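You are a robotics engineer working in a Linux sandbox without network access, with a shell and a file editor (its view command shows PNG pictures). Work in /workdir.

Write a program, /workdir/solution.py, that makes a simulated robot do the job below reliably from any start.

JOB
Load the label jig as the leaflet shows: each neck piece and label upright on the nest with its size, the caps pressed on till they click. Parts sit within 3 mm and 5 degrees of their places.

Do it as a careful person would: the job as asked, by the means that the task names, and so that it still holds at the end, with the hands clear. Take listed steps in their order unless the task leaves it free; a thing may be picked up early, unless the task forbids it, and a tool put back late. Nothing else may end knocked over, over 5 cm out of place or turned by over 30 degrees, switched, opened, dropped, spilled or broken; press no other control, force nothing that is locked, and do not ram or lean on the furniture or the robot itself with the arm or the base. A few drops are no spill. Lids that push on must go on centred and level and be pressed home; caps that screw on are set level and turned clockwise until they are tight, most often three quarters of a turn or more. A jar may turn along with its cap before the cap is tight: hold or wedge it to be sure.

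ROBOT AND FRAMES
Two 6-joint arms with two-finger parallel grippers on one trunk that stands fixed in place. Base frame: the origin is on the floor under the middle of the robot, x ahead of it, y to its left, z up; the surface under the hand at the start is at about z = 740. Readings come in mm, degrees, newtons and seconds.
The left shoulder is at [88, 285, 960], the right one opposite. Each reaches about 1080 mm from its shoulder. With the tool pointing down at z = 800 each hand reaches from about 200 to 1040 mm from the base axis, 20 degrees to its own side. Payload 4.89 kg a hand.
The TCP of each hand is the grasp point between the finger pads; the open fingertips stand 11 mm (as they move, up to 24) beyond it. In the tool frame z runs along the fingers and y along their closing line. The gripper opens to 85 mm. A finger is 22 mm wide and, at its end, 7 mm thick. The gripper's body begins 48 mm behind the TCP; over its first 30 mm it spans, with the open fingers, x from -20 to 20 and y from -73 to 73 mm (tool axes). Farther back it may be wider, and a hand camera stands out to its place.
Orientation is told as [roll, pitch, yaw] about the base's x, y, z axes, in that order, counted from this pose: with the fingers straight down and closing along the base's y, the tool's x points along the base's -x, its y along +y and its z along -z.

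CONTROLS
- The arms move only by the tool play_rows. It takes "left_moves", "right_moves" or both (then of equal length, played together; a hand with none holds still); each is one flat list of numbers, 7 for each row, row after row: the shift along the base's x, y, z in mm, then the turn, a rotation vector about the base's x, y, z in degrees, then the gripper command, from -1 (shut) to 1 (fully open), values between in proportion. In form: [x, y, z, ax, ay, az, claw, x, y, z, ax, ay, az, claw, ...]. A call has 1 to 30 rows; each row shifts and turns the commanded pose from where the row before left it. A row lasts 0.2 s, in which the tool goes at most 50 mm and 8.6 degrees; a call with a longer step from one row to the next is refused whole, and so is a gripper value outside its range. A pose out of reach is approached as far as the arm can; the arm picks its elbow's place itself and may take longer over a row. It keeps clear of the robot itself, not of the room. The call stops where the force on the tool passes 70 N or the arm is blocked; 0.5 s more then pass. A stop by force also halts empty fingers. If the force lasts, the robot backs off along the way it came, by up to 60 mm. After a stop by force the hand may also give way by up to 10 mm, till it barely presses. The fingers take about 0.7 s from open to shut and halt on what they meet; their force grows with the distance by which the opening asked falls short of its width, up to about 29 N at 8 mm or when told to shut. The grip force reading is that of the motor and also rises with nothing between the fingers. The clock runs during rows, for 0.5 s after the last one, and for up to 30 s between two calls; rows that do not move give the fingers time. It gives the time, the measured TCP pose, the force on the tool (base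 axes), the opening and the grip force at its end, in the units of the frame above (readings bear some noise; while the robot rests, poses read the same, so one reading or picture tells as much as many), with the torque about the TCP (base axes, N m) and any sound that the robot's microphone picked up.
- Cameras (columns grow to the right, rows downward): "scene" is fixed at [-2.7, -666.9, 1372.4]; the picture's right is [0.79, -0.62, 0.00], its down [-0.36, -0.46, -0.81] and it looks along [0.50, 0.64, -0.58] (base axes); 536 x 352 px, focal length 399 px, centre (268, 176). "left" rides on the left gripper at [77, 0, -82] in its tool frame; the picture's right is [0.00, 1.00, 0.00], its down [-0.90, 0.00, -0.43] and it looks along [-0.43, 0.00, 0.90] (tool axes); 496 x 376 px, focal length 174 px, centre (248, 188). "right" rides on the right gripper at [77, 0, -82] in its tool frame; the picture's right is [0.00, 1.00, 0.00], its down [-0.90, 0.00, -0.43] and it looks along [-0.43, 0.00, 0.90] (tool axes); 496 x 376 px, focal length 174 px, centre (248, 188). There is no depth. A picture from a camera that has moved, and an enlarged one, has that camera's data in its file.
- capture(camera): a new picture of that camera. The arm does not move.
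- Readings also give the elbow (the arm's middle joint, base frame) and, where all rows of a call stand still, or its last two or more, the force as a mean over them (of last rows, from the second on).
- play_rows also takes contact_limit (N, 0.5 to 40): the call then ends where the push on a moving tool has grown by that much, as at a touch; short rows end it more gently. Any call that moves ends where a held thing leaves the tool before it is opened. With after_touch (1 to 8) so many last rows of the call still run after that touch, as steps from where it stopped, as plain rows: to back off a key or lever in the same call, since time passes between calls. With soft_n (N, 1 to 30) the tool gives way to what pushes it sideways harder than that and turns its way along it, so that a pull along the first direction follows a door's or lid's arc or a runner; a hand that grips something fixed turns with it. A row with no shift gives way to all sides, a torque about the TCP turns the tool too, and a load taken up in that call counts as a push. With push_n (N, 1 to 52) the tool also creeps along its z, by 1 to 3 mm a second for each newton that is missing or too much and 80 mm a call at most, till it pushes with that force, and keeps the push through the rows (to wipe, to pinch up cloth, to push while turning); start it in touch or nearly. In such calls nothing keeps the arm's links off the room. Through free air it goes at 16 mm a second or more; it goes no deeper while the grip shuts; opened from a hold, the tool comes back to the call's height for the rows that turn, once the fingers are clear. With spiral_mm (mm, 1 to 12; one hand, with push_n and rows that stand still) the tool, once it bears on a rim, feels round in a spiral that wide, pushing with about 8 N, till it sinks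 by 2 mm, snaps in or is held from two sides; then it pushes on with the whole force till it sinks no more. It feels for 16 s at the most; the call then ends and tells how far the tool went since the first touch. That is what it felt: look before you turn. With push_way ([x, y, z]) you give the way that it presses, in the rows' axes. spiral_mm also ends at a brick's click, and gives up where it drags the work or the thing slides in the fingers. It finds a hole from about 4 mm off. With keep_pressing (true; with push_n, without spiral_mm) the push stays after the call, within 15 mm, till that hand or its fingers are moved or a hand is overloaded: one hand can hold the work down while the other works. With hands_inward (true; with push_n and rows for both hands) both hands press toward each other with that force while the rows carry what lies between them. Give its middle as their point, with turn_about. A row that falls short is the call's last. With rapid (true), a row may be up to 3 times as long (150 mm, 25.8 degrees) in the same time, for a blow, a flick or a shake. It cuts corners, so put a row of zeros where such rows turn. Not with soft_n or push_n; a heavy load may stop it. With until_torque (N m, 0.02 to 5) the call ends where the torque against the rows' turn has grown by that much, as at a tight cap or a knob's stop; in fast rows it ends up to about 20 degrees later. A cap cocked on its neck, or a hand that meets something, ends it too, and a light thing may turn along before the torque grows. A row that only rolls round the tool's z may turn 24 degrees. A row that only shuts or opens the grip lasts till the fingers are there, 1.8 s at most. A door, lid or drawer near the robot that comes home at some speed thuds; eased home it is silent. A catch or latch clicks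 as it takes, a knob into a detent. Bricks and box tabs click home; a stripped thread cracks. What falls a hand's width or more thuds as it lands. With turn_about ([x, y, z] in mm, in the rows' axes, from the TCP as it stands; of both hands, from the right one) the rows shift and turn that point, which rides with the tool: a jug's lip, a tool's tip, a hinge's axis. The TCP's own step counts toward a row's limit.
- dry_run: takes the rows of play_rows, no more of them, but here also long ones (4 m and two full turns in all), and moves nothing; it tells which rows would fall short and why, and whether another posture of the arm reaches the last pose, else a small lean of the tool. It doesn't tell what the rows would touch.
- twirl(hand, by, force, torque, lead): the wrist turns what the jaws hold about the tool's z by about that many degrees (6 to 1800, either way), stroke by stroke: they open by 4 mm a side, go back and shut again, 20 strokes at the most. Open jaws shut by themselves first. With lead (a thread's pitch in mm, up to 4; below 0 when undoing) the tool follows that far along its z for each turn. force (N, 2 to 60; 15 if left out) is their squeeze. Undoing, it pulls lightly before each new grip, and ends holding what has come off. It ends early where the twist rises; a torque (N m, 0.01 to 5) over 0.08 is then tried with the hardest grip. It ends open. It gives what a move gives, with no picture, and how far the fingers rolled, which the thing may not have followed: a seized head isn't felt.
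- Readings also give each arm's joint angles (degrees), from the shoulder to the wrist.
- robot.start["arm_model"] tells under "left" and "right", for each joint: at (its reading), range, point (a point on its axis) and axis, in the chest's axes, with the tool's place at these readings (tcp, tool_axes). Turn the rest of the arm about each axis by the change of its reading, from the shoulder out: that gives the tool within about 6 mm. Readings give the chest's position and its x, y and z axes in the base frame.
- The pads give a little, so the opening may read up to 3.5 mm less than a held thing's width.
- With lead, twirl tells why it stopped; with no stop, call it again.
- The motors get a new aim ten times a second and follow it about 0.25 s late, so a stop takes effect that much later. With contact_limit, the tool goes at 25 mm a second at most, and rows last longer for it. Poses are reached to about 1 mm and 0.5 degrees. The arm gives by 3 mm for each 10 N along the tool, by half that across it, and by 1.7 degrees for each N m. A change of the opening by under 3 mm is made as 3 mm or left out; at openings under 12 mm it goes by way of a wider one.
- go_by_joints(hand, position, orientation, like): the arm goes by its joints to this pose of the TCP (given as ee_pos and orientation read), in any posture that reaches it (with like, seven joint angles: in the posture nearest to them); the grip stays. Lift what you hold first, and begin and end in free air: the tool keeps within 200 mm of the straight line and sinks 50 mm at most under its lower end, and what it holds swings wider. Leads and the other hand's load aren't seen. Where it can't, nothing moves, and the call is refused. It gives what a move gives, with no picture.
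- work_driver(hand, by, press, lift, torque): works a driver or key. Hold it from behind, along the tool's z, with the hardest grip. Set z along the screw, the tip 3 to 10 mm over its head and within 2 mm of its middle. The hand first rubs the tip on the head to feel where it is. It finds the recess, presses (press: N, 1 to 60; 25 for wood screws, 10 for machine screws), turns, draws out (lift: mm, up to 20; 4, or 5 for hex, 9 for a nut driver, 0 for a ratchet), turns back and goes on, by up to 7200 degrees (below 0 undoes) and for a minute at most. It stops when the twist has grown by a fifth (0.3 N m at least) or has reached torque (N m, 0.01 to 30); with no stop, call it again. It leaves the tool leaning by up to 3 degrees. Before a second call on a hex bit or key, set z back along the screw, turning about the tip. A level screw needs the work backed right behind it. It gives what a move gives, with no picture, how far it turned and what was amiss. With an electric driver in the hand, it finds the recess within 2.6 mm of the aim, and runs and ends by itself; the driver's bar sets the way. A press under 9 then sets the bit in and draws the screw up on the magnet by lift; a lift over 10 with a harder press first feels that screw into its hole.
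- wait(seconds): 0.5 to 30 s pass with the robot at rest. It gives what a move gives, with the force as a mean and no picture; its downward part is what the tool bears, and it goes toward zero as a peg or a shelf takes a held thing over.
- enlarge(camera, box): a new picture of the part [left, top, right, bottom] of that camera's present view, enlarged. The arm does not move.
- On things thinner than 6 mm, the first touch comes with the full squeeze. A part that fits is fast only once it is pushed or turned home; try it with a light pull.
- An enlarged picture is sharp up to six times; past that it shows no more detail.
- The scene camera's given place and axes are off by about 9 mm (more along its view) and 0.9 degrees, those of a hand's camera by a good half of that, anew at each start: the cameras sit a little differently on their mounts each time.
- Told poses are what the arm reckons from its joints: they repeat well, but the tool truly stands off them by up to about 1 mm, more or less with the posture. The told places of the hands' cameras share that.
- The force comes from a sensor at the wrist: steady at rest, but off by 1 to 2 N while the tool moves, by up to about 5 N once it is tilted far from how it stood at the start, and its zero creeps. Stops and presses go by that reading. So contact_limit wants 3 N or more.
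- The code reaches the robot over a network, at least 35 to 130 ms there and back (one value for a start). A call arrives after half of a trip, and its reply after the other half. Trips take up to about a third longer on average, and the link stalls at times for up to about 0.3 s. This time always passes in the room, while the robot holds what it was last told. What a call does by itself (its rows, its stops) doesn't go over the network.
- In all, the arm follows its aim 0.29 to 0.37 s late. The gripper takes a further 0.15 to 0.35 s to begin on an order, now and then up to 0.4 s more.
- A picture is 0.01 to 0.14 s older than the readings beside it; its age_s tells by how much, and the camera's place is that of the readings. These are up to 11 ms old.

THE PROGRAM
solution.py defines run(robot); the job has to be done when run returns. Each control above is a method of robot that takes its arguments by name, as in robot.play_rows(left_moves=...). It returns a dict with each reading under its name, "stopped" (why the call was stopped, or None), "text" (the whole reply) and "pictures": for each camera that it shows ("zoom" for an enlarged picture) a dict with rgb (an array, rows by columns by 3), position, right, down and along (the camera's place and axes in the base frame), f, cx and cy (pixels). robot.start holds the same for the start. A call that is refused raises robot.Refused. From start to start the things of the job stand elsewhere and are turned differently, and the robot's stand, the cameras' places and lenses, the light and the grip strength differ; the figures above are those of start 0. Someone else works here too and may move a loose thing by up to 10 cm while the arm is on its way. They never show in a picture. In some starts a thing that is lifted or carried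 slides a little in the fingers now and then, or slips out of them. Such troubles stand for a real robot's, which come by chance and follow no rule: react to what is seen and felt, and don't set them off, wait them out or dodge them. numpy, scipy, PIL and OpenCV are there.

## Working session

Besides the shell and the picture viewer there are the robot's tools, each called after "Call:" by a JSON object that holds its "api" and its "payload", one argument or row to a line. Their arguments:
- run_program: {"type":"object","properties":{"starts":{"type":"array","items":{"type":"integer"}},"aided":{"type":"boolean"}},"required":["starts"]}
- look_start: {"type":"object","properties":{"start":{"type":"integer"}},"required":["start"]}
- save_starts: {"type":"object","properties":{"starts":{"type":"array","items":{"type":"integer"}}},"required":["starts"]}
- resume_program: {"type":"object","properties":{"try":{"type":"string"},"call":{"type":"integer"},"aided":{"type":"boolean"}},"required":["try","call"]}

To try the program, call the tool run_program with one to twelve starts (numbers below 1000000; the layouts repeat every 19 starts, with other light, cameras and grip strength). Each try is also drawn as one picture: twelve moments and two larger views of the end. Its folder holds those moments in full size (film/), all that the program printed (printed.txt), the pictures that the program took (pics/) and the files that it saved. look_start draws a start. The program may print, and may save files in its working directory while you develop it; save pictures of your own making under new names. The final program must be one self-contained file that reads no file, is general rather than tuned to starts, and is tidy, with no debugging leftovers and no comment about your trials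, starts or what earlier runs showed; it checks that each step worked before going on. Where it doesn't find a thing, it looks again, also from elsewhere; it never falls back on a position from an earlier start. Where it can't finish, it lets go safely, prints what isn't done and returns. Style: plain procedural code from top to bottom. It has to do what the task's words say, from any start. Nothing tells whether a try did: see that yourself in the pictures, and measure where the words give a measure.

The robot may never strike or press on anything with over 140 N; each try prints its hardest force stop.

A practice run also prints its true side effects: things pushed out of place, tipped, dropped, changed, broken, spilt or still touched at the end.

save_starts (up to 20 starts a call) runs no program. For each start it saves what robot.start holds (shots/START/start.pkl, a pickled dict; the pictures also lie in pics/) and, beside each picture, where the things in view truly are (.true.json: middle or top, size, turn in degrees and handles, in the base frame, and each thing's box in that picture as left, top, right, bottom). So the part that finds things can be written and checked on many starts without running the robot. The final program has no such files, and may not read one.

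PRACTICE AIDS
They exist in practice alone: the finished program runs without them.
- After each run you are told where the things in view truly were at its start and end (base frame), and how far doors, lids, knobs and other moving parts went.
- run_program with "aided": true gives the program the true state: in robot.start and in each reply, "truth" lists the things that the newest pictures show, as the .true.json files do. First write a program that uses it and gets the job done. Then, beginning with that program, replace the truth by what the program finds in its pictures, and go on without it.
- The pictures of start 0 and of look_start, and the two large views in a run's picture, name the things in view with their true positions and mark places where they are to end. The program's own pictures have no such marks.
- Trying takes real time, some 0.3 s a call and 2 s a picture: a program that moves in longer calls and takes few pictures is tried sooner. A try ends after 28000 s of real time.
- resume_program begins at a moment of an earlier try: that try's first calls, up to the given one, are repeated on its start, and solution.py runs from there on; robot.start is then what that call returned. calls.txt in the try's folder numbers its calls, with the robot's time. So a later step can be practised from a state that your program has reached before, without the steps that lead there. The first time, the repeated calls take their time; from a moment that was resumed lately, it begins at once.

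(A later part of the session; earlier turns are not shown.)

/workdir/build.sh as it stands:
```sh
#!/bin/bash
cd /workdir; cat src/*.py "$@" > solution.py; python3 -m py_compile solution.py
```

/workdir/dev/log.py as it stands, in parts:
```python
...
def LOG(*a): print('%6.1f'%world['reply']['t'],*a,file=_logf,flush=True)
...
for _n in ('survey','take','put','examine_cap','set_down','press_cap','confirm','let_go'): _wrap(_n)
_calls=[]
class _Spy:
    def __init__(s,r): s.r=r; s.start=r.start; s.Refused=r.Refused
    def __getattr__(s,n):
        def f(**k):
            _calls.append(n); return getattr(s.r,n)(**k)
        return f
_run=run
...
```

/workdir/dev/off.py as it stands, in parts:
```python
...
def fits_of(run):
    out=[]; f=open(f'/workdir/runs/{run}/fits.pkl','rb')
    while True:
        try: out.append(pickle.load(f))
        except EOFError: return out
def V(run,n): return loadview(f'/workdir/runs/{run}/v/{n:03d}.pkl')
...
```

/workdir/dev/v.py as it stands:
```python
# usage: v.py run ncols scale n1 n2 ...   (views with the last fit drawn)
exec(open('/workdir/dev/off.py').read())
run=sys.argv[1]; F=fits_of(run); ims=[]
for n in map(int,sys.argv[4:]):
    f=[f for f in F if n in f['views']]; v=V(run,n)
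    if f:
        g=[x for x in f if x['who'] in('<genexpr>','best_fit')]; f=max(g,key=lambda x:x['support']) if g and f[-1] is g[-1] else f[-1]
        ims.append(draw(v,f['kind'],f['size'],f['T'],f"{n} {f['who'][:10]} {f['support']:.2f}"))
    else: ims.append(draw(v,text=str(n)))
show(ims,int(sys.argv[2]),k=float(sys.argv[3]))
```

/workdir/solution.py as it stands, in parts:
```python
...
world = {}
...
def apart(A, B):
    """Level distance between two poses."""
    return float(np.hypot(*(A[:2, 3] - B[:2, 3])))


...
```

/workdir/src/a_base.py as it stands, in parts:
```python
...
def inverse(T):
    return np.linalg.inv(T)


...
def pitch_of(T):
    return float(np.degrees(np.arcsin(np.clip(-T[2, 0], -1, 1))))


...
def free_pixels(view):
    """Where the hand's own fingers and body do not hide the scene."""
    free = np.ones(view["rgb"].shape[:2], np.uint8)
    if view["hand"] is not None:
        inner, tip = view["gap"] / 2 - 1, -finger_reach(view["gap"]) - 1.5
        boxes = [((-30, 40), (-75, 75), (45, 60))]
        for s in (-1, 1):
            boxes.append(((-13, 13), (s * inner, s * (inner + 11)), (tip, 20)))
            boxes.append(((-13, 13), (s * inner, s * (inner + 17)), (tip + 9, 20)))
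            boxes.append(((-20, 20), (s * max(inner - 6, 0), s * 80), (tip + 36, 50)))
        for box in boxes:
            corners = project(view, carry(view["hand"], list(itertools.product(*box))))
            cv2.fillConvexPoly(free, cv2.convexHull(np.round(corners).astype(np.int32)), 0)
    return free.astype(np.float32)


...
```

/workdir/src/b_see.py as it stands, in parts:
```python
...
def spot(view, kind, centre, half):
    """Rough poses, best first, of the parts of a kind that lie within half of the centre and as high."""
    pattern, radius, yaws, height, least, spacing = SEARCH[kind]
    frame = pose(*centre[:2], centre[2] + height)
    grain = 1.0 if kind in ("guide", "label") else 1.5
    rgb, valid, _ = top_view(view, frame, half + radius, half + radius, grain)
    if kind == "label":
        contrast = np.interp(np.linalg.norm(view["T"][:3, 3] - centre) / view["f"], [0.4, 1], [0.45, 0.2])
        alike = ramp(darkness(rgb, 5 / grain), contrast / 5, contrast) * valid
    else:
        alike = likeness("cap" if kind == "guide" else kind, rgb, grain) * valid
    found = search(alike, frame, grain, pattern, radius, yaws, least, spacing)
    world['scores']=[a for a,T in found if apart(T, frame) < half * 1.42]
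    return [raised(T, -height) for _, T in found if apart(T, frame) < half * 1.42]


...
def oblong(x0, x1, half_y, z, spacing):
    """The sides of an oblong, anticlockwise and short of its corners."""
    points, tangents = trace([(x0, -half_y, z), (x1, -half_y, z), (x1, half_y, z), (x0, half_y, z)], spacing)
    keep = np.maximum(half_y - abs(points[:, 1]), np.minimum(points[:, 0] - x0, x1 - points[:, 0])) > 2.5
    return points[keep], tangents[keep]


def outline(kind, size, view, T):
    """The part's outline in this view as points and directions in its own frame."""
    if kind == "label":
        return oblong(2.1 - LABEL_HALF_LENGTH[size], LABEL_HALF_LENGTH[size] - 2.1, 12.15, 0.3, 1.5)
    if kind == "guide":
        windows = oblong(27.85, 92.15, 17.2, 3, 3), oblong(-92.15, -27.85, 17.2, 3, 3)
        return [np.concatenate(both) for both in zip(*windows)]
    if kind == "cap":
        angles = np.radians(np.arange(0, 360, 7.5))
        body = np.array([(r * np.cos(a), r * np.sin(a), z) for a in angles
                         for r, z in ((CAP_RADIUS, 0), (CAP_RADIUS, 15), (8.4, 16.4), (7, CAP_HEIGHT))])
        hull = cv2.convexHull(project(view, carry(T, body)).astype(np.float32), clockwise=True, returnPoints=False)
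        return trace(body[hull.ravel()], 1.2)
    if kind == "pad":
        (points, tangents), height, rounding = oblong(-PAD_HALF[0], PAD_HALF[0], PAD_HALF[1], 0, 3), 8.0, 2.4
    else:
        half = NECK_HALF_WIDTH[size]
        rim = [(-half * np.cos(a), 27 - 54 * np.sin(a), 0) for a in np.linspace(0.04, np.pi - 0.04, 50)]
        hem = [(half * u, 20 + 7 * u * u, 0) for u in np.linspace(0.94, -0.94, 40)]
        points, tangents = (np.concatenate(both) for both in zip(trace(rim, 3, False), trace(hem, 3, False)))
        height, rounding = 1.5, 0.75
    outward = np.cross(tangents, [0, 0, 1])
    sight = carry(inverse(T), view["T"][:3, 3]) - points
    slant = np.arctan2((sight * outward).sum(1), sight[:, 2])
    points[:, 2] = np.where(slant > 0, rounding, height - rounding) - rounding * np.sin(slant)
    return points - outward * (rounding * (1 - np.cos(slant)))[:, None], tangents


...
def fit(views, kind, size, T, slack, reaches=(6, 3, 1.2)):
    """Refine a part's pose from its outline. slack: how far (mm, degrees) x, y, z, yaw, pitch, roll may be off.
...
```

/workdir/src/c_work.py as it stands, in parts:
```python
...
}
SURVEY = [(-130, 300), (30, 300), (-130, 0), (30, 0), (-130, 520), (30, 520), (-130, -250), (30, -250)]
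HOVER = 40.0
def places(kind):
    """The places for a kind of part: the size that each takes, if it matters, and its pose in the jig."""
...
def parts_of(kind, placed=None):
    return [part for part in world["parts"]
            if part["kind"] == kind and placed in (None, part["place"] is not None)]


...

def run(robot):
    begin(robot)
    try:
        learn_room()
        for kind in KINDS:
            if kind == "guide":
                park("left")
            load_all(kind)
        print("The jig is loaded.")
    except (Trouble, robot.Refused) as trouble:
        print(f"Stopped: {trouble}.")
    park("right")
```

```bash
cd /workdir && ls runs/017_start1 && head -20 runs/017_start1/calls.txt | cut -c1-150 && wc -l runs/017_start1/calls.txt && grep -n "survey guide" runs/017_start1/log.txt && sed -n 235,245p runs/017_start1/calls.txt | cut -c1-150; head -100 runs/017_start1/log.txt | cut -c1-170
```

```text
calls.txt
film
film.png
fits.pkl
log.txt
pics
printed.txt
solution.py
v
1 0.1 s dry_run
2 1.8 s play_rows
3 1.9 s dry_run
4 4.3 s play_rows
5 4.3 s capture
6 4.6 s dry_run
7 6.0 s play_rows
8 6.0 s dry_run
9 8.0 s play_rows
10 8.1 s enlarge
11 8.4 s dry_run
12 11.9 s play_rows
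13 12.0 s enlarge
14 12.1 s dry_run
15 15.8 s play_rows
16 15.9 s enlarge
17 15.9 s dry_run
18 17.9 s play_rows
19 18.0 s enlarge
20 18.1 s dry_run
356 runs/017_start1/calls.txt
134: 271.8 survey guide call 243
153: 301.6 survey guide call 298
235 264.6 s dry_run
236 264.7 s dry_run
237 268.2 s play_rows
238 268.3 s enlarge
239 268.4 s enlarge
240 268.5 s enlarge
241 268.6 s enlarge
242 268.7 s dry_run
243 271.8 s play_rows
244 271.9 s dry_run
245 272.0 s dry_run
  60.5 survey pad call 63
  64.3    fit recognise [21] pad None | -184.3 399.3 -4.8 92.9 -1.0 -0.5 | d 0.3 0.3 -0.8 1.0 -1.0 -0.5 | s 1.00
  64.3    fit recognise [22] pad None | -164.9 177.2 -3.7 114.3 -0.7 0.6 | d -1.1 0.9 0.3 -1.7 -0.7 0.6 | s 0.94
  64.3    fit recognise [23] pad None | -76.3 225.6 -6.4 89.8 1.2 1.5 | d -0.9 -1.2 -2.4 -2.2 1.2 1.5 | s 0.98
  64.3    fit recognise [24] pad None | -76.4 364.5 -6.1 90.5 -2.2 1.7 | d -0.0 -1.1 -2.1 -1.4 -2.2 1.7 | s 1.00
  64.3    best [25] neck piece None | 7.6 227.1 2.1 -89.4 1.1 0.2 | d 0.8 1.1 -0.9 0.6 1.1 0.2 | s 0.86
  64.3    fit recognise [25] neck piece M | 7.3 227.2 2.5 -90.1 -0.3 0.2 | d -0.1 -0.3 0.4 -0.6 -1.4 0.1 | s 0.93
  64.3    best [26] neck piece None | 6.8 364.8 3.4 -89.8 1.5 -0.1 | d -1.9 1.8 0.4 0.2 1.5 -0.1 | s 0.73
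  64.3    fit recognise [26] neck piece XL | 7.3 363.4 2.5 -89.9 0.2 0.3 | d 1.4 0.5 -0.9 -0.0 -1.3 0.4 | s 0.94
  68.2    best [28] neck piece None | 90.1 228.5 2.8 -90.0 1.3 -0.2 | d -0.5 0.2 -0.2 0.0 1.3 -0.2 | s 0.72
  68.2    fit recognise [28] neck piece S | 89.9 227.1 3.3 -90.0 -0.0 -0.3 | d 1.3 -0.2 0.5 0.0 -1.4 -0.1 | s 0.94
  68.2    best [29] neck piece None | 89.6 363.2 3.9 -89.8 1.3 -0.2 | d -0.2 1.1 0.9 0.3 1.3 -0.2 | s 0.88
  68.2    fit recognise [29] neck piece L | 89.8 363.2 3.5 -90.0 -0.1 -0.7 | d 0.0 0.2 -0.4 -0.2 -1.4 -0.5 | s 0.93
  68.2 take ('pad', None) call 79
  72.9    fit look_again [30] pad None | -76.8 226.1 -4.0 90.0 -0.1 -0.0 | d 0.4 0.5 2.5 0.2 -1.3 -1.5 | s 0.99
  76.2    lower -76.8 226.1 18.8 90.0 -0.0 0.0 -> 0.3 err -0.7 -0.2 0.3 -0.3 -0.0 0.1 [0.1, 0.1, 0.1] [-0.01, 0.01, 0.01] 
  78.6    gap 48 54.3 14.2
  80.0 put ('pad', None) 0 call 86
  82.5    sticker 31 2 [-0.2  0.2]
  82.5    fit measure_in_hand [32] pad None | 52.5 60.6 28.7 89.9 -1.7 0.0 | d 0.6 -0.0 -1.9 -0.1 -1.5 0.1 | s 0.64
  82.5    best [32] pad None | 52.5 60.4 27.2 89.8 0.5 0.0 | d 0.4 -0.1 -3.4 -0.2 0.7 0.0 | s 0.70
  86.5    lower 52.2 59.4 25.2 89.8 1.7 -0.0 -> -0.7 err 0.1 -0.8 -0.7 0.4 -0.2 0.2 [-0.2, 0.5, 0.5] [-0.08, -0.03, -0.01] stopped in row 15 (left hand):
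  88.0    gap 64 64.0 0.0
  89.4 confirm ('pad', None) 0 call 94
  89.4    fit confirm [33] pad None | 52.5 60.1 -0.1 -90.0 -0.4 0.1 | d -0.1 0.5 -0.1 0.0 -0.4 0.1 | s 0.79
  89.4 take ('pad', None) call 95
  95.0    fit look_again [34] pad None | -165.1 177.3 -3.7 114.4 -0.0 0.2 | d 0.2 0.2 0.0 0.1 0.6 -0.5 | s 1.00
  98.2    lower -165.1 177.3 18.8 -65.6 -0.0 0.0 -> 0.4 err 0.4 0.2 0.4 0.1 -0.0 -0.1 [0.0, -0.2, 0.0] [0.02, -0.02, 0.0] 
 100.4    gap 48 54.3 14.5
 101.8 put ('pad', None) 1 call 102
 104.9    sticker 35 3 [0.6 0.2]
 104.9    fit measure_in_hand [36] pad None | 52.0 -61.2 27.6 89.8 1.8 -0.0 | d -0.9 -0.3 -2.5 -0.1 1.7 0.1 | s 0.67
 104.9    best [36] pad None | 52.1 -61.0 26.6 89.9 0.3 -0.1 | d -0.7 -0.3 -3.5 0.0 0.1 -0.0 | s 0.80
 108.8    lower 51.8 -59.7 26.9 -90.0 0.1 0.2 -> -3.0 err 0.0 0.1 -3.0 -0.1 0.1 -0.1 [0.0, 0.2, 0.4] [-0.09, 0.03, -0.01] 
 110.3    gap 64 64.0 0.0
 111.7 confirm ('pad', None) 1 call 110
 111.7    fit confirm [37] pad None | 52.2 -59.5 -0.1 -90.1 0.0 -0.1 | d -0.5 0.2 -0.1 -0.1 0.0 -0.1 | s 0.70
 111.7 take ('pad', None) call 111
 115.3    fit look_again [38] pad None | -77.0 364.1 -3.9 90.0 0.1 -0.0 | d -0.4 0.6 2.2 -0.6 2.3 -1.7 | s 1.00
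 118.5    lower -77.0 364.1 18.8 -90.0 -0.0 0.0 -> 0.1 err 0.1 0.1 0.1 0.3 -0.0 0.0 [-0.2, -0.1, 0.1] [0.01, -0.05, 0.01] 
 121.1    gap 48 54.3 14.1
 122.5 put ('pad', None) 2 call 118
 129.1    sticker 40 0 [ 0.2 -0.4]
 129.1    sticker 40 1 [-0.3 -0.3]
 129.1    sticker 40 2 [-0.3 -0. ]
 129.1    sticker 40 3 [-0.3  0. ]
 132.9    fit measure_in_hand [41] pad None | -38.3 59.7 28.5 90.2 1.7 0.3 | d -0.5 -0.0 -1.4 -0.2 1.7 0.2 | s 0.54
 132.9    best [41] pad None | -38.2 59.8 27.2 90.3 -0.0 0.4 | d -0.4 -0.2 -2.7 -0.1 -0.0 0.3 | s 0.62
 136.9    lower -38.0 59.5 24.6 -89.5 1.8 0.1 -> -0.4 err -0.2 0.2 -0.4 -0.3 -0.5 0.1 [0.7, -0.1, 0.1] [-0.12, 0.07, 0.04] stopped in row 15 (left hand):
 138.4    gap 64 64.0 0.0
 139.8 confirm ('pad', None) 2 call 131
 139.8    fit confirm [42] pad None | -37.9 60.0 0.0 -90.1 0.5 0.1 | d 0.0 0.1 0.0 -0.1 0.5 0.1 | s 0.83
 139.8 take ('pad', None) call 132
 143.3    fit look_again [43] pad None | -183.9 399.0 -3.9 93.2 0.1 -0.0 | d -0.4 -0.3 0.9 0.2 1.0 0.5 | s 1.00
 146.6    lower -183.9 399.0 18.8 -86.8 -0.0 0.0 -> 0.4 err -0.1 0.1 0.4 0.0 0.1 -0.3 [-0.3, 0.2, 0.0] [-0.03, -0.06, 0.02] 
 148.9    gap 48 54.3 14.4
 150.3 put ('pad', None) 3 call 139
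 157.7    sticker 45 0 [-0.  -0.3]
 157.7    sticker 45 1 [ 0.  -0.1]
 157.7    sticker 45 2 [ 0.  -0.3]
 157.7    sticker 45 3 [ 0.  -0.3]
 161.5    fit measure_in_hand [46] pad None | -37.9 -60.7 28.0 89.8 1.0 -0.1 | d -0.6 -0.2 -2.3 -0.1 1.1 0.1 | s 0.67
 161.5    best [46] pad None | -37.9 -60.6 27.4 89.9 0.1 -0.1 | d -0.5 -0.2 -2.9 -0.1 0.1 0.1 | s 0.74
 165.4    lower -38.1 -59.8 25.7 -89.9 1.2 -0.2 -> -1.5 err -0.4 0.7 -1.5 -0.2 -0.2 -0.1 [0.0, 0.1, 1.9] [-0.15, 0.08, 0.02] 
 167.1    gap 64 64.0 0.0
 168.4 confirm ('pad', None) 3 call 152
 168.4    fit confirm [47] pad None | -37.7 -60.0 -0.1 -89.7 0.5 0.1 | d -0.0 0.3 -0.1 0.3 0.5 0.1 | s 0.83
 172.2 confirm ('pad', None) 3 call 156
 172.2    fit confirm [48] pad None | -37.7 -59.6 -0.3 -89.7 -0.0 0.1 | d -0.4 0.3 -0.3 0.3 -0.0 0.1 | s 0.91
 172.2 confirm ('pad', None) 1 call 157
 172.2    fit confirm [49] pad None | 51.8 -58.3 1.1 -90.3 -1.6 -0.6 | d -1.7 -0.2 1.1 -0.3 -1.6 -0.6 | s 0.77
 172.2 confirm ('pad', None) 0 call 158
 172.2    fit confirm [50] pad None | 52.3 59.4 0.4 -90.0 -0.1 0.1 | d 0.6 0.3 0.4 -0.0 -0.1 0.1 | s 0.69
 172.2 confirm ('pad', None) 2 call 159
 172.2    fit confirm [51] pad None | -38.0 60.7 0.1 -90.2 0.5 0.5 | d -0.7 0.0 0.1 -0.2 0.5 0.5 | s 1.00
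 172.2 take ('neck piece', 'M') call 160
 176.3    fit look_again [52] neck piece M | 7.2 227.1 3.2 -90.1 -0.4 0.2 | d 0.1 -0.1 0.6 0.0 -0.1 -0.0 | s 0.97
 179.5    lower 4.4 227.1 21.4 89.9 -0.0 0.0 -> 0.0 err -0.8 -0.1 0.0 0.2 -0.0 -0.1 [-0.1, 0.2, -0.3] [-0.02, -0.02, 0.01] 
 181.1    gap 44 48.3 9.5
 182.4 put ('neck piece', 'M') 1 call 167
 185.3    sticker 53 3 [0.1 0.1]
 185.3    fit measure_in_hand [54] neck piece M | 52.1 -59.9 41.0 -89.8 -0.1 0.3 | d -0.1 0.5 0.2 0.3 0.0 0.3 | s 0.83
 189.1    lower 49.0 -61.0 29.7 89.9 -0.4 0.3 -> -0.4 err 0.3 -0.4 -0.4 0.3 -0.1 0.1 [-0.1, 0.4, 1.1] [-0.04, -0.02, 0.02] stopped in row 15 (left hand):
 190.5    gap 56 55.9 0.1
 191.8 confirm ('neck piece', 'M') 1 call 175
 191.8    fit confirm [55] neck piece M | 51.8 -59.9 8.2 -90.0 -0.3 -0.1 | d -0.1 -0.2 0.2 -0.0 -0.3 -0.1 | s 0.93
 191.8 take ('neck piece', 'S') call 176
 194.8    fit look_again [56] neck piece S | 90.1 227.2 3.1 -90.1 -0.4 -0.1 | d -0.0 0.2 -0.2 -0.1 -0.3 0.3 | s 0.94
 198.1    lower 87.3 227.2 21.4 89.9 -0.0 0.0 -> -0.9 err -0.4 -0.4 -0.9 0.2 -0.2 -0.0 [-0.1, 0.1, 0.3] [-0.02, -0.02, 0.02] 
 199.7    gap 44 48.9 9.4
 201.0 put ('neck piece', 'S') 0 call 183
 203.3    sticker 57 2 [0.  0.2]
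 203.3    fit measure_in_hand [58] neck piece S | 52.1 60.3 42.1 -89.3 0.0 0.4 | d -0.9 0.4 0.0 0.4 0.3 0.5 | s 0.81
 207.2    lower 49.3 58.7 29.7 89.3 -0.2 0.4 -> -0.4 err 1.0 0.2 -0.4 -0.0 -0.2 -0.1 [-0.2, 0.2, 0.8] [-0.03, -0.05, 0.0] stopped in row 16 (left hand):
 208.8    gap 56 55.9 0.0
 210.2 confirm ('neck piece', 'S') 0 call 191
 210.2    fit confirm [59] neck piece S | 51.7 59.9 8.1 -90.9 -0.2 0.1 | d 0.1 -0.3 0.1 -0.9 -0.2 0.1 | s 0.94
 210.2 take ('neck piece', 'XL') call 192
 213.2    fit look_again [60] neck piece XL | 7.1 363.1 3.3 -90.0 -0.3 -0.5 | d 0.3 -0.2 0.8 -0.1 -0.6 -0.7 | s 0.93
 216.4    lower 4.3 363.1 21.4 90.0 -0.0 0.0 -> -0.9 err -0.5 0.0 -0.9 0.2 0.1 0.1 [0.1, 0.3, 0.3] [-0.05, 0.0, 0.02] 
```

```bash
cd /workdir && python3 dev/v.py 017_start1 2 1.5 32 36 41 46
```

```text
(no output)
```

View /workdir/m1.png

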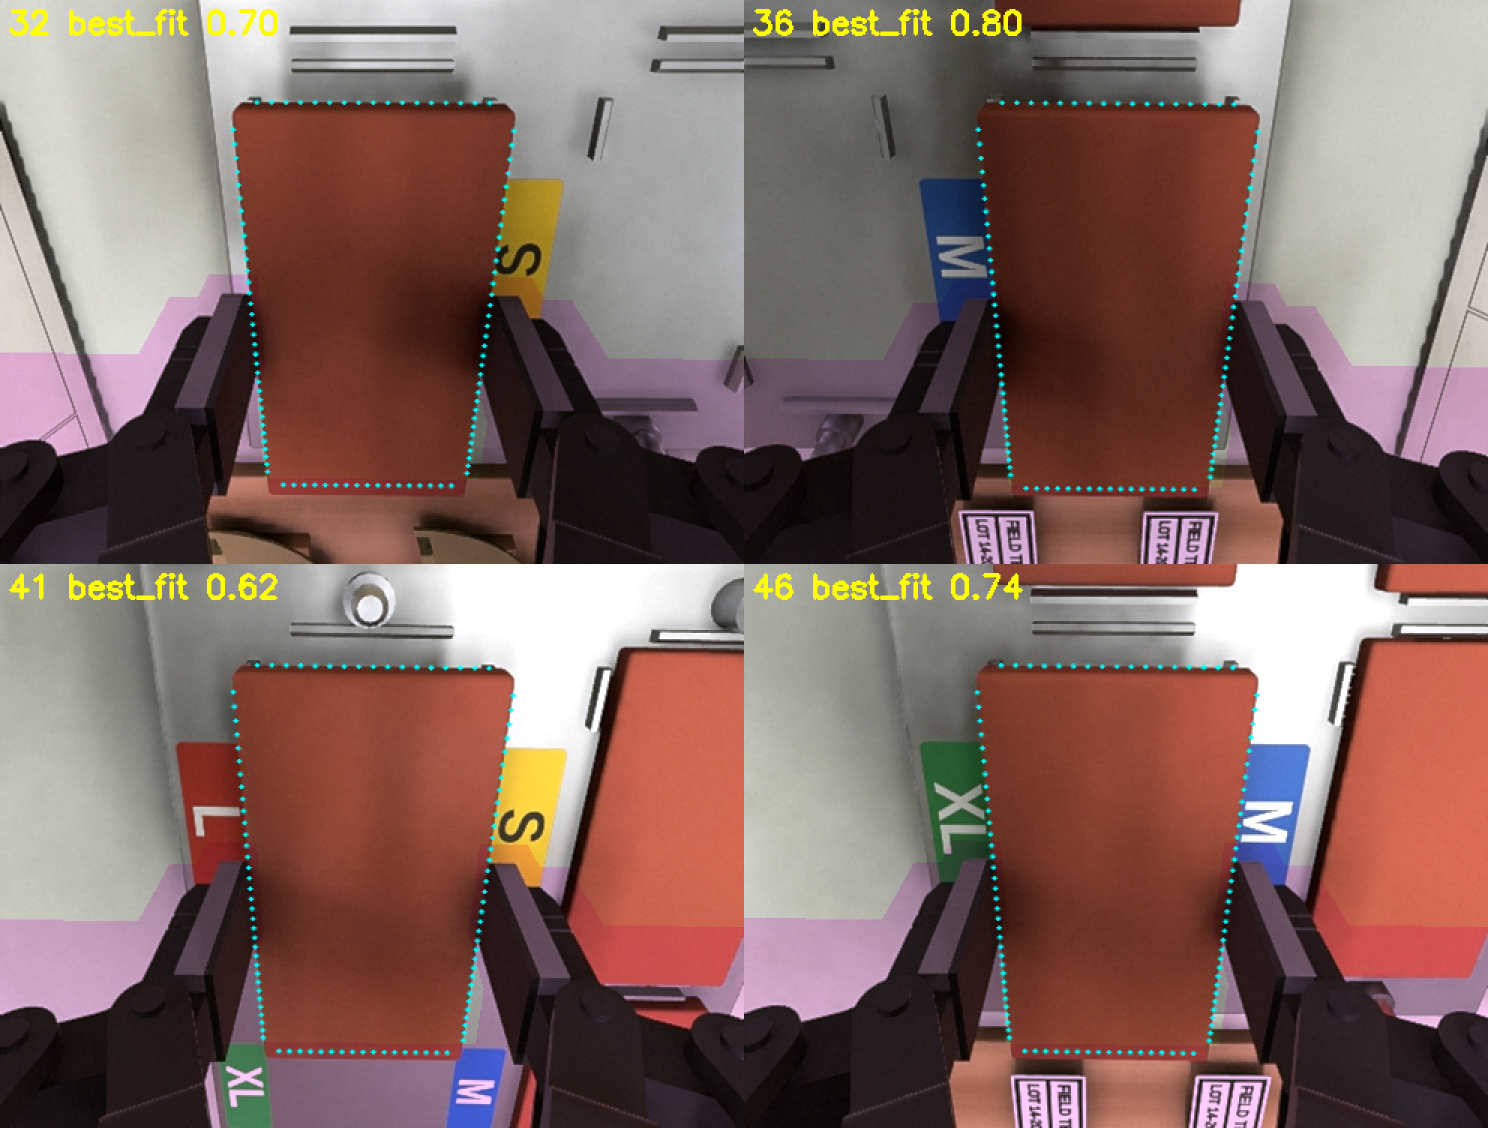

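```bash
cd /workdir && python3 - <<'EOF'
p='src/a_base.py'; s=open(p).read()
s=s.replace("boxes = [((-30, 40), (-75, 75), (45, 60))]","boxes = [((-22, 40), (-75, 75), (47, 60))]")
open(p,'w').write(s)
EOF
cat > dev/t5.py <<'EOF'
exec(open('dev/off.py').read())
for run in ('017_start1','017_start15','016_start5','016_start4'):
    for f in fits_of(run):
        if f['kind']=='pad' and f['who']=='measure_in_hand':
            v=V(run,f['views'][0]); v['free']=free_pixels(v); o=''
            for h in (28.05,27.6,27.25,27.0):
                PAD_HALF=(54.1,h)
                T,s=fit([v],'pad',None,f['T0'],f['slack']); d=inverse(f['T0'])@T
                o+=' | %4.1f %4.1f p%4.1f s%.2f'%(d[0,3],d[2,3],pitch_of(d),s)
            print(run,f['views'][0],v['gap'],o)
EOF
python3 dev/t5.py
```

```text
017_start1 32 54.3  |  0.6 -2.1 p-1.3 s0.92 |  0.1 -1.0 p-0.5 s0.90 | -0.3 -0.1 p 0.2 s0.95 | -0.5  0.5 p 0.7 s0.97
017_start1 36 54.3  | -0.9 -2.5 p 1.6 s1.00 | -0.4 -1.4 p 0.7 s1.00 | -0.0 -0.5 p 0.0 s1.00 |  0.2  0.1 p-0.4 s1.00
017_start1 41 54.3  | -0.5 -1.7 p 1.3 s0.82 | -0.0 -0.7 p 0.5 s0.87 |  0.3  0.1 p-0.1 s0.88 |  0.6  0.7 p-0.6 s0.88
017_start1 46 54.3  | -0.7 -1.9 p 1.6 s0.95 | -0.2 -0.8 p 0.8 s0.93 |  0.2  0.0 p 0.1 s0.92 |  0.4  0.6 p-0.4 s0.97
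017_start15 32 54.4  |  1.0 -1.8 p-1.4 s0.98 |  0.7 -0.9 p-0.6 s0.98 |  0.5 -0.1 p 0.1 s0.98 |  0.3  0.4 p 0.6 s0.98
017_start15 37 54.4  |  0.5 -4.7 p 4.3 s0.98 |  0.5 -3.7 p 3.0 s0.97 |  0.5 -3.0 p 2.1 s0.97 |  0.5 -2.4 p 1.4 s0.97
017_start15 42 54.4  | -0.1 -1.5 p 1.6 s0.83 |  0.2 -0.6 p 0.8 s0.83 |  0.4  0.1 p 0.1 s0.85 |  0.6  0.6 p-0.3 s0.92
017_start15 47 54.4  | -2.1 -2.6 p-2.5 s0.67 | -0.9 -1.2 p-1.5 s0.67 |  0.0 -0.2 p-0.7 s0.65 |  0.7  0.5 p-0.1 s0.65
017_start15 52 54.4  | -0.5  0.2 p 1.4 s0.70 | -0.3  1.2 p 0.4 s0.68 | -0.1  1.9 p-0.3 s0.68 |  0.0  2.4 p-0.8 s0.67
016_start5 33 54.9  | -0.3 -1.4 p 0.6 s1.00 |  0.0 -0.5 p-0.1 s1.00 |  0.3  0.1 p-0.7 s1.00 |  0.5  0.6 p-1.1 s1.00
016_start5 37 54.9  |  0.2 -1.3 p 0.6 s0.94 |  0.5 -0.5 p-0.2 s0.94 |  0.8  0.2 p-0.7 s0.94 |  0.9  0.7 p-1.1 s0.94
016_start5 42 54.9  |  0.3  0.4 p-0.6 s0.85 |  0.0 -0.3 p 0.0 s0.91 |  0.3  0.3 p-0.6 s0.91 |  0.4  0.8 p-1.0 s0.89
016_start5 43 54.9  |  0.0 -0.9 p 1.2 s1.00 |  0.4 -0.1 p 0.4 s1.00 |  0.6  0.6 p-0.2 s1.00 |  0.8  1.1 p-0.6 s1.00
016_start5 48 54.9  | -0.5 -1.1 p 0.9 s0.89 | -0.2 -0.3 p 0.1 s0.92 |  0.0  0.4 p-0.5 s0.92 |  0.2  0.9 p-0.9 s0.92
016_start4 32 54.5  |  0.2 -1.5 p-1.2 s0.95 | -0.3 -0.5 p-0.3 s0.98 | -0.7  0.3 p 0.3 s1.00 | -0.9  0.9 p 0.8 s1.00
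016_start4 36 54.5  |  0.4 -2.1 p-1.2 s0.75 | -0.0 -1.0 p-0.4 s0.84 | -0.4 -0.2 p 0.2 s0.84 | -0.7  0.4 p 0.7 s0.84
016_start4 41 54.5  |  0.1 -1.7 p-1.1 s0.83 | -0.4 -0.7 p-0.3 s0.82 | -0.7  0.1 p 0.4 s0.90 | -1.0  0.7 p 0.8 s0.90
016_start4 46 54.5  |  0.4 -1.8 p-1.1 s0.77 | -0.0 -0.8 p-0.3 s0.78 | -0.5 -0.3 p 0.9 s0.80 | -0.7  0.5 p 1.0 s0.78
```

```bash
cd /workdir && python3 - <<'EOF'
p='src/b_see.py'; s=open(p).read()
s=s.replace("""        (points, tangents), height, rounding = oblong(-PAD_HALF[0], PAD_HALF[0], PAD_HALF[1], 0, 3), 8.0, 2.4
""","""        squeezed = min(PAD_HALF[1], view["gap"] / 2)
        (points, tangents), height, rounding = oblong(-PAD_HALF[0], PAD_HALF[0], squeezed, 0, 3), 8.0, 2.4
""")
s=s.replace("""    world['scores']=[a for a,T in found if apart(T, frame) < half * 1.42]
""","")
open(p,'w').write(s)
p='src/c_work.py'; s=open(p).read()
s=s.replace(", (-130, 520), (30, 520), (-130, -250), (30, -250)]",", (-130, 520), (30, 520)]")
open(p,'w').write(s)
p='dev/log.py'; s=open(p).read()
s=s.replace("_calls=[]\n","""_calls=[]
_load_one=load_one
def load_one(kind):
    os.makedirs('w',exist_ok=True); pickle.dump({k:v for k,v in world.items() if k not in('robot','reply')},open('w/%03d.pkl'%len(_calls),'wb'))
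    LOG('== load_one',kind,'call',len(_calls)); return _load_one(kind)
""")
s=s.replace("""def run(robot):
    _run(_Spy(robot));""","""def run(robot):
    _run(_Spy(robot));""")
open(p,'w').write(s)
EOF
cat > dev/mkresume.py <<'EOF'
# usage: mkresume.py run call [extra.py]  -> solution.py that goes on from that snapshot
import sys,glob,base64,py_compile
run,call=sys.argv[1],int(sys.argv[2])
src=''.join(open(f).read() for f in sorted(glob.glob('/workdir/src/*.py'))+['/workdir/dev/log.py'])
blob=base64.b64encode(open(f'/workdir/runs/{run}/w/{call:03d}.pkl','rb').read()).decode()
src+=f'''
import base64
_calls+=[0]*{call}
def learn_room(): world.update(pickle.loads(base64.b64decode("{blob}")))
_load_all=load_all
def load_all(kind):
    if len(parts_of(kind,placed=True))<len(places(kind)): _load_all(kind)
'''
for f in sys.argv[3:]: src+=open(f).read()
open('/workdir/solution.py','w').write(src); py_compile.compile('/workdir/solution.py')
EOF
./build.sh dev/log.py
```

```text
(no output)
```

Call:
{"api": "run_program", "payload": {
  "starts": [1,15]
}}

```text
start 1: the program ran to its end; ended at 637 s after 599 calls; force stops 0; side effects: none; picture: runs/018_start1/film.png
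truly, at the start (base frame, mm): label jig plate middle [545.0, -150.0, 757.0], turned -90.0 degrees; silicone pad middle [468.0, 214.0, 752.0], turned -90.0 degrees; small neck piece middle [635.0, 77.0, 756.0], turned -90.0 degrees; small neck label middle [485.0, -347.0, 755.0], turned -90.0 degrees; silicone pad middle [468.0, 76.0, 752.0], turned -90.0 degrees; medium neck piece middle [552.0, 77.0, 756.0], turned -90.0 degrees; medium neck label middle [625.0, -347.0, 755.0], turned -90.0 degrees; silicone pad middle [361.0, 249.0, 752.0], turned -87.0 degrees; large neck piece middle [635.0, 213.0, 756.0], turned -90.0 degrees; large neck label middle [415.0, -347.0, 755.0], turned -90.0 degrees; silicone pad middle [380.0, 27.0, 752.0], turned 114.0 degrees; extra large neck piece middle [552.0, 213.0, 756.0], turned -90.0 degrees; extra large neck label middle [555.0, -347.0, 755.0], turned -90.0 degrees; window guide middle [502.0, -464.0, 765.0], turned 177.0 degrees; window guide middle [510.0, -550.0, 765.0], turned 0.0 degrees; clamp cap middle [607.0, -411.0, 756.0], turned -18.0 degrees
truly, at the end (base frame, mm): label jig plate middle [545.0, -150.0, 757.0], turned -90.0 degrees; silicone pad middle [507.0, -90.0, 756.0], turned -90.0 degrees; small neck piece middle [596.0, -90.0, 761.0], turned -90.0 degrees; small neck label middle [485.0, -347.0, 755.0], turned -90.0 degrees; silicone pad middle [597.0, -89.0, 756.0], turned -90.0 degrees; medium neck piece middle [597.0, -210.0, 761.0], turned -90.0 degrees; medium neck label middle [625.0, -347.0, 755.0], turned -90.0 degrees; silicone pad middle [507.0, -210.0, 756.0], turned -90.0 degrees; large neck piece middle [507.0, -90.0, 761.0], turned -90.0 degrees; large neck label middle [415.0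, -347.0, 755.0], turned -90.0 degrees; silicone pad middle [597.0, -210.0, 756.0], turned 90.0 degrees; extra large neck piece middle [507.0, -210.0, 761.0], turned -90.0 degrees; extra large neck label middle [555.0, -347.0, 755.0], turned -90.0 degrees; window guide middle [596.0, -149.0, 772.0], turned 90.0 degrees; window guide middle [506.0, -149.0, 772.0], turned -90.0 degrees; clamp cap middle [609.0, -414.0, 756.0], turned -18.0 degrees
Trying again: the cap is not seen clearly in the fingers.
Trying again: the cap is not seen clearly in the fingers.
Trying again: the cap is not seen clearly in the fingers.
Trying again: the cap is not seen clearly in the fingers.
Trying again: the cap is not seen clearly in the fingers.
Trying again: the cap is not seen clearly in the fingers.
Trying again: the cap is not seen clearly in the fingers.
Trying again: the cap is not seen clearly in the fingers.
Trying again: the cap is not seen clearly in the fingers.
Trying again: the cap is not seen clearly in the fingers.
Stopped: not every cap could be loaded.

start 15: the program ran to its end; ended at 649 s after 745 calls; force stops 0; side effects: none; picture: runs/018_start15/film.png
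truly, at the start (base frame, mm): label jig plate middle [445.0, 0.0, 757.0], turned -90.0 degrees; silicone pad middle [368.0, 364.0, 752.0], turned -90.0 degrees; small neck piece middle [535.0, 227.0, 756.0], turned -90.0 degrees; small neck label middle [385.0, -197.0, 755.0], turned -90.0 degrees; silicone pad middle [368.0, 226.0, 752.0], turned -90.0 degrees; medium neck piece middle [452.0, 227.0, 756.0], turned -90.0 degrees; medium neck label middle [525.0, -197.0, 755.0], turned -90.0 degrees; silicone pad middle [249.0, 378.0, 752.0], turned 65.0 degrees; large neck piece middle [535.0, 363.0, 756.0], turned -90.0 degrees; large neck label middle [315.0, -197.0, 755.0], turned -90.0 degrees; silicone pad middle [255.0, 244.0, 752.0], turned 135.0 degrees; extra large neck piece middle [452.0, 363.0, 756.0], turned -90.0 degrees; extra large neck label middle [455.0, -197.0, 755.0], turned -90.0 degrees; window guide middle [410.0, -325.0, 765.0], turned 0.0 degrees; window guide middle [410.0, -400.0, 765.0], turned 0.0 degrees; clamp cap middle [596.0, -268.0, 749.0], turned 93.0 degrees
truly, at the end (base frame, mm): label jig plate middle [445.0, 0.0, 757.0], turned -90.0 degrees; silicone pad middle [407.0, 61.0, 756.0], turned -90.0 degrees; small neck piece middle [497.0, 60.0, 761.0], turned -90.0 degrees; small neck label middle [382.0, -203.0, 755.0], turned -89.0 degrees; silicone pad middle [497.0, 60.0, 756.0], turned -90.0 degrees; medium neck piece middle [497.0, -60.0, 761.0], turned -90.0 degrees; medium neck label middle [522.0, -201.0, 755.0], turned -89.0 degrees; silicone pad middle [407.0, -60.0, 756.0], turned 90.0 degrees; large neck piece middle [407.0, 60.0, 761.0], turned -90.0 degrees; large neck label middle [312.0, -205.0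, 755.0], turned -89.0 degrees; silicone pad middle [497.0, -60.0, 756.0], turned 90.0 degrees; extra large neck piece middle [407.0, -60.0, 761.0], turned -90.0 degrees; extra large neck label middle [452.0, -202.0, 755.0], turned -89.0 degrees; window guide middle [496.0, 0.0, 772.0], turned 90.0 degrees; window guide middle [406.0, -1.0, 772.0], turned -90.0 degrees; clamp cap middle [596.0, -268.0, 749.0], turned 93.0 degrees
Trying again: a cap is not where it was.
Trying again: the cap is not seen clearly in the fingers.
Trying again: the right hand finds no way to [ 598. -268.  774.].
Trying again: the cap is not seen clearly in the fingers.
Trying again: the cap is not seen clearly in the fingers.
Trying again: the right hand finds no way to [ 598. -269.  774.].
Trying again: the cap is not seen clearly in the fingers.
Trying again: the right hand finds no way to [ 598. -268.  774.].
Trying again: the cap is not seen clearly in the fingers.
Trying again: the right hand finds no way to [ 598. -268.  773.].
Stopped: not every cap could be loaded.
```

```bash
cd /workdir && sed -n '/load_one guide/,$p' runs/018_start15/log.txt | cut -c1-190 | head -130
```

```text
 288.3 == load_one guide call 263
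 288.3 survey guide call 263
 290.0    best [77] guide None | -34.7 -400.4 3.8 179.9 -0.2 -1.3 | d 0.7 -0.5 0.8 3.9 -0.2 -1.3 | s 0.93
 290.0    best [78] guide None | -34.6 -325.7 3.1 0.0 -0.6 -0.0 | d -1.6 0.3 0.1 0.0 -0.6 -0.0 | s 0.94
 292.7 take ('guide', None) call 273
 295.0    fit look_again [80] guide None | -34.6 -325.5 3.0 0.1 0.0 0.5 | d 0.1 0.3 -0.1 0.1 0.6 0.5 | s 0.96
 298.3    lower -34.6 -325.5 34.4 0.1 -0.0 0.0 -> 0.1 err 0.1 0.0 0.1 -0.1 0.3 0.1 [0.2, 0.0, -0.3] [-0.02, 0.04, 0.0] 
 300.2    gap 0 14.1 24.6
 301.5 put ('guide', None) 0 call 280
 305.4    sticker 81 1 [ 0.3 -0.1]
 305.4    sticker 81 3 [ 0.5 -0.3]
 305.4    fit measure_in_hand [82] guide None | 52.2 -1.8 39.3 90.5 -0.0 0.0 | d -1.7 -0.7 0.0 0.3 -0.1 0.0 | s 0.82
 309.3    lower 49.9 1.7 41.1 89.6 0.5 -0.4 -> 0.3 err -0.2 0.1 0.3 -0.0 -0.1 -0.2 [0.2, 0.2, -0.3] [0.01, 0.03, 0.01] stopped in row 15 (right hand)
 310.9    gap 28 28.1 0.1
 312.2 confirm ('guide', None) 0 call 288
 312.2    fit confirm [83] guide None | 51.5 -0.2 9.5 -90.4 -0.2 0.6 | d 0.2 0.5 -0.0 -0.4 -0.2 0.6 | s 0.89
 312.2 == load_one guide call 289
 312.2 take ('guide', None) call 289
 316.1    fit look_again [84] guide None | -34.2 -400.8 2.6 179.9 0.1 0.0 | d -0.5 0.4 -1.1 0.0 0.2 1.3 | s 0.96
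 319.6    lower -34.2 -400.8 34.4 -0.1 -0.0 0.0 -> 0.1 err -0.0 0.8 0.1 -0.0 -0.2 0.1 [0.5, 0.0, 0.3] [0.0, 0.08, 0.0] 
 321.3    gap 0 14.1 24.3
 322.7 put ('guide', None) 1 call 296
 326.6    sticker 85 0 [ 0.2 -0.3]
 326.6    sticker 85 2 [-0.  -0.3]
 326.6    fit measure_in_hand [86] guide None | -38.0 0.2 39.2 89.4 0.4 0.0 | d 0.6 -0.9 0.2 -0.8 0.6 0.0 | s 0.77
 329.7    lower -39.1 -0.9 40.8 -89.2 0.5 0.2 -> 6.6 err -0.1 0.3 6.6 -0.1 -0.3 -0.2 [0.2, 0.0, 0.8] [0.01, -0.01, -0.02] stopped in row 12 (right hand)
 330.9    fit measure_in_hand [87] guide None | -38.4 -0.6 24.8 90.2 2.2 0.0 | d -0.7 -0.4 -0.5 0.3 2.3 -0.0 | s 0.79
 332.7    lower -39.5 -1.5 41.3 -89.5 2.8 0.2 -> 9.3 err -1.0 -0.2 9.3 0.1 -0.1 0.0 [-0.1, 0.1, -0.7] [0.0, -0.03, -0.01] stopped in row 6 (right hand):
 335.5    lower -38.6 -1.5 41.3 -89.5 2.8 0.2 -> 9.8 err -0.6 -0.4 9.8 -0.4 0.4 -0.2 [0.2, 0.2, -0.7] [-0.03, 0.05, 0.05] stopped in row 5 (right hand):
 339.2    lower -40.4 -1.5 41.3 -89.5 2.8 0.2 -> 0.5 err 1.1 0.1 0.6 -0.1 0.3 0.1 [0.4, 0.3, -0.6] [-0.04, 0.07, 0.0] stopped in row 10 (right hand)
 340.8    gap 28 28.1 0.1
 342.1 confirm ('guide', None) 1 call 311
 342.1    fit confirm [88] guide None | -39.0 -0.6 9.4 -89.7 0.2 0.1 | d 0.6 -0.0 -0.1 0.3 0.2 0.1 | s 0.97
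 345.9 confirm ('guide', None) 1 call 315
 345.9    fit confirm [89] guide None | -38.8 -0.5 9.6 -89.8 0.1 0.2 | d 0.5 0.2 0.1 0.2 0.1 0.2 | s 0.97
 345.9 confirm ('guide', None) 0 call 316
 345.9    fit confirm [90] guide None | 51.6 -0.2 9.2 -90.5 -0.3 -2.7 | d 0.2 0.6 -0.3 -0.5 -0.3 -2.7 | s 0.77
 345.9 == load_one cap call 317
 345.9 survey cap call 317
 348.8    cap [92] -231.0 -179.7 7.1 180.0 -0.3 -0.5 tilt 179 s 0.80 bore 0.96 0.20
 348.8    cap [93] -176.9 -231.1 -6.8 -0.0 -0.3 -0.5 tilt 1 s 0.86 bore 0.20 -0.12
 348.8    cap [94] -165.0 -264.0 -8.4 -0.0 -0.4 -0.2 tilt 0 s 0.88 bore 0.20 -0.12
 348.8    cap [95] 10.8 -527.8 6.4 -90.0 89.0 -0.0 tilt 91 s 0.34 bore 0.20 -0.65
 348.8    cap [96] -253.4 -222.8 5.8 -120.0 86.3 0.6 tilt 94 s 0.37 bore 0.20 0.20
 348.8    cap [97] 5.4 -472.1 0.8 -90.0 89.7 -0.0 tilt 90 s 0.24 bore 0.20 -0.02
 348.8    cap [97] 3.3 -456.8 5.3 -150.0 88.5 0.9 tilt 91 s 0.17 bore 0.20 0.20
 348.8    cap [98] 40.0 -463.5 3.7 150.0 87.1 -1.3 tilt 87 s 0.38 bore 0.20 -0.08
 348.8    cap [98] 41.8 -490.5 9.7 150.0 88.9 0.7 tilt 89 s 0.27 bore 0.20 -1.32
 348.8    cap [99] 22.3 -459.2 9.3 -60.0 88.6 0.5 tilt 91 s 0.24 bore 0.20 -0.03
 348.8    best [100] label None | -59.5 -197.3 2.3 89.7 1.4 -0.1 | d 0.7 -0.5 -0.7 -0.3 1.4 -0.1 | s 0.98
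 348.8    fit recognise [100] label S | -59.6 -197.6 2.9 -89.9 0.4 -0.3 | d 0.3 -0.1 0.6 0.4 1.8 -0.4 | s 1.00
 348.8    best [101] label None | -129.7 -197.6 3.1 90.0 -0.6 -0.0 | d 3.4 -0.3 0.1 0.0 -0.6 -0.0 | s 1.00
 348.8    fit recognise [101] label L | -129.7 -197.4 2.5 -90.0 0.2 0.3 | d -0.2 0.0 -0.6 -0.0 -0.4 0.3 | s 1.00
 348.8    best [102] label None | 10.1 -197.7 3.6 90.5 -1.2 0.3 | d 3.3 -4.1 0.6 0.5 -1.2 0.3 | s 0.98
 348.8    fit recognise [102] label XL | 10.7 -197.3 2.1 -89.9 0.1 0.0 | d -0.5 0.7 -1.5 -0.5 -1.1 0.4 | s 1.00
 355.7    cap [104] 143.3 -269.0 -5.6 -30.0 -84.0 -3.2 tilt 95 s 0.99 bore 0.68 0.20
 355.7    best [105] label None | 80.4 -197.4 2.7 89.9 0.5 0.0 | d 3.6 -0.4 -0.3 -0.1 0.5 0.0 | s 1.00
 355.7    fit recognise [105] label M | 80.4 -197.4 2.7 -90.0 0.2 -0.2 | d 0.0 -0.0 0.1 0.1 0.7 -0.2 | s 1.00
 355.7 examine_cap ('cap', None) call 338
 363.1    cap [106, 107, 108] -176.5 -231.4 -4.8 -0.0 -0.3 -0.0 tilt 0 s 0.92 bore 0.20 -0.01
 363.1 take ('cap', None) call 350
 366.8    fit look_again [109] cap None | -176.5 -231.4 -4.8 -0.0 -0.3 -0.0 | d 0.0 0.0 0.0 -0.0 -0.0 0.0 | s 0.00
 366.8 TROUBLE take a cap is not where it was
 366.8 let_go right call 354
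 368.3 == load_one cap call 355
 368.3 examine_cap ('cap', None) call 355
 374.4    cap [110, 111, 112] -231.1 -178.9 6.1 180.0 -0.0 -0.3 tilt 180 s 0.90 bore 0.99 0.20
 374.4 take ('cap', None) call 367
 377.8    fit look_again [113] cap None | -231.4 -179.2 4.9 -180.0 0.2 -0.3 | d 0.3 -0.2 1.1 0.0 -0.2 -0.0 | s 0.90
 381.3    lower -231.4 -179.2 21.0 -0.0 -0.0 0.0 -> 0.9 err 1.0 0.7 0.9 -0.1 -0.0 -0.2 [0.3, 0.3, -0.1] [-0.04, 0.04, -0.01] 
 383.0    gap 0 18.1 25.0
 384.3 set_down ('cap', None) call 374
 391.7    lower -50.3 -349.4 29.3 -0.1 0.0 -0.2 -> 0.6 err 0.1 0.5 0.6 -0.0 -0.1 0.4 [1.0, 0.0, 0.3] [0.01, 0.1, 0.02] stopped in row 18 (right hand)
 393.2    gap 26 25.9 0.2
 394.5 == load_one cap call 381
 394.5 examine_cap ('cap', None) call 381
 400.3    cap [114, 115, 116] -51.1 -349.1 14.1 180.0 0.1 -0.3 tilt 180 s 0.79 bore 0.98 0.20
 400.3 take ('cap', None) call 393
 404.1    fit look_again [117] cap None | -50.7 -348.8 13.4 180.0 -0.0 -1.1 | d -0.4 0.3 0.8 -0.0 0.2 0.8 | s 0.73
 407.5    lower -35.9 -340.4 19.9 30.0 57.0 0.0 -> 0.1 err -0.2 0.3 -0.2 -0.3 -0.2 -0.1 [-0.5, -0.8, -2.4] [-0.09, 0.14, -0.04] 
 409.3    gap 0 16.6 24.7
 410.6 set_down ('cap', None) call 400
 419.5    lower -16.9 -359.7 23.0 60.0 -33.0 0.0 -> 0.3 err 0.2 -0.2 0.2 -0.1 -0.0 -0.2 [-0.2, -0.3, 0.9] [-0.01, -0.01, -0.02] stopped in row 19 (right hand)
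 421.1    gap 26 25.9 0.1
 422.4 == load_one cap call 415
 422.4 examine_cap ('cap', None) call 415
 429.4    cap [118, 119, 120] -10.4 -352.8 4.9 -120.0 84.7 -0.0 tilt 95 s 0.83 bore 0.96 -0.08
 429.4 take ('cap', None) call 427
 433.8    fit look_again [121] cap None | -10.6 -353.4 4.5 -120.2 79.4 0.1 | d 0.4 -0.1 -0.5 0.0 5.3 -0.8 | s 0.82
 437.0    lower 2.0 -331.2 19.9 60.4 57.0 0.0 -> 0.3 err -0.2 -0.2 0.2 -0.2 0.1 0.2 [0.7, -0.8, -1.7] [-0.13, 0.12, -0.07] 
 438.6    gap 0 18.1 24.8
 439.9 set_down ('cap', None) call 434
 448.8    lower -16.9 -359.7 23.0 60.0 -33.0 0.0 -> -1.4 err -1.5 -0.6 -0.7 0.2 0.1 -0.1 [0.6, 0.1, 0.7] [-0.07, 0.1, -0.01] stopped in row 19 (right hand)
 450.4    gap 26 25.9 0.0
 451.7 == load_one cap call 449
 451.7 examine_cap ('cap', None) call 449
 460.5    cap [122, 123, 124] -7.9 -347.9 -4.5 -0.0 -0.1 -0.4 tilt 0 s 0.81 bore 0.20 -0.02
 460.5 take ('cap', None) call 461
 463.8    fit look_again [125] cap None | -7.9 -347.8 -4.8 -0.0 -0.0 -0.4 | d 0.1 0.1 -0.4 -0.0 0.1 -0.0 | s 0.78
 467.1    lower -7.9 -347.7 29.0 -0.0 -0.0 0.0 -> 0.1 err 0.1 -0.3 0.1 -0.1 -0.1 -0.2 [0.3, -0.2, -0.4] [0.04, 0.03, 0.03] 
 468.8    gap 0 17.0 24.6
 470.1 put ('cap', None) 0 call 468
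 473.8    sticker 126 0 [ 0. -0.]
 473.8    sticker 126 1 [ 0.1 -0.1]
 473.8    fit measure_in_hand [127] cap None | 50.3 124.5 42.5 0.4 -0.1 0.1 | d 0.0 0.0 0.0 -0.0 0.0 -0.0 | s 0.00
 473.8    best [127] cap None | 50.3 124.5 42.5 0.4 -0.1 0.1 | d 0.0 0.0 0.0 -0.0 0.0 -0.0 | s 0.00
 473.8 TROUBLE put the cap is not seen clearly in the fingers
 473.8 let_go right call 473
 482.1    lower -7.8 -348.0 29.0 -0.0 0.4 0.0 -> 1.0 err 1.2 0.0 1.0 0.0 0.0 0.0 [0.3, 0.2, 0.8] [-0.03, 0.02, 0.01] stopped in row 18 (right hand)
 483.7    gap 26 25.9 0.1
 485.0 == load_one cap call 478
 485.0 examine_cap ('cap', None) call 478
 493.0    cap [128, 129, 130] 143.3 -268.8 -2.8 180.0 86.0 0.2 tilt 94 s 0.86 bore 0.77 0.20
 493.0 take ('cap', None) call 514
 493.0 TROUBLE take the right hand finds no way to [ 598. -268.  774.]
 493.0 let_go right call 514
 495.1 == load_one cap call 515
 495.1 examine_cap ('cap', None) call 515
 501.2    cap [131, 132, 133] -164.3 -264.5 -4.8 -0.0 -0.1 -0.3 tilt 0 s 0.91 bore 0.20 -0.01
 501.2 take ('cap', None) call 527
 504.3    fit look_again [134] cap None | -164.0 -264.7 -5.2 -0.0 0.2 -0.1 | d 0.4 -0.2 -0.4 -0.0 0.2 0.2 | s 1.00
 507.6    lower -164.0 -264.7 29.0 -15.0 -0.0 0.0 -> 0.2 err -0.3 -0.1 0.2 0.3 -0.1 -0.2 [0.2, -0.3, 0.0] [0.05, 0.04, 0.02] 
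 509.3    gap 0 17.0 24.9
 510.7 put ('cap', None) 0 call 535
 514.2    sticker 135 0 [0.  0.1]
 514.2    sticker 135 1 [-0.1  0.2]
 514.2    fit measure_in_hand [136] cap None | 51.3 123.5 42.7 -0.3 0.1 -0.0 | d -0.0 0.0 -0.0 0.0 -0.0 0.0 | s 0.00
 514.2    best [136] cap None | 51.3 123.5 42.7 -0.3 0.1 -0.0 | d -0.0 0.0 -0.0 0.0 -0.0 0.0 | s 0.00
 514.2 TROUBLE put the cap is not seen clearly in the fingers
 514.2 let_go right call 540
```

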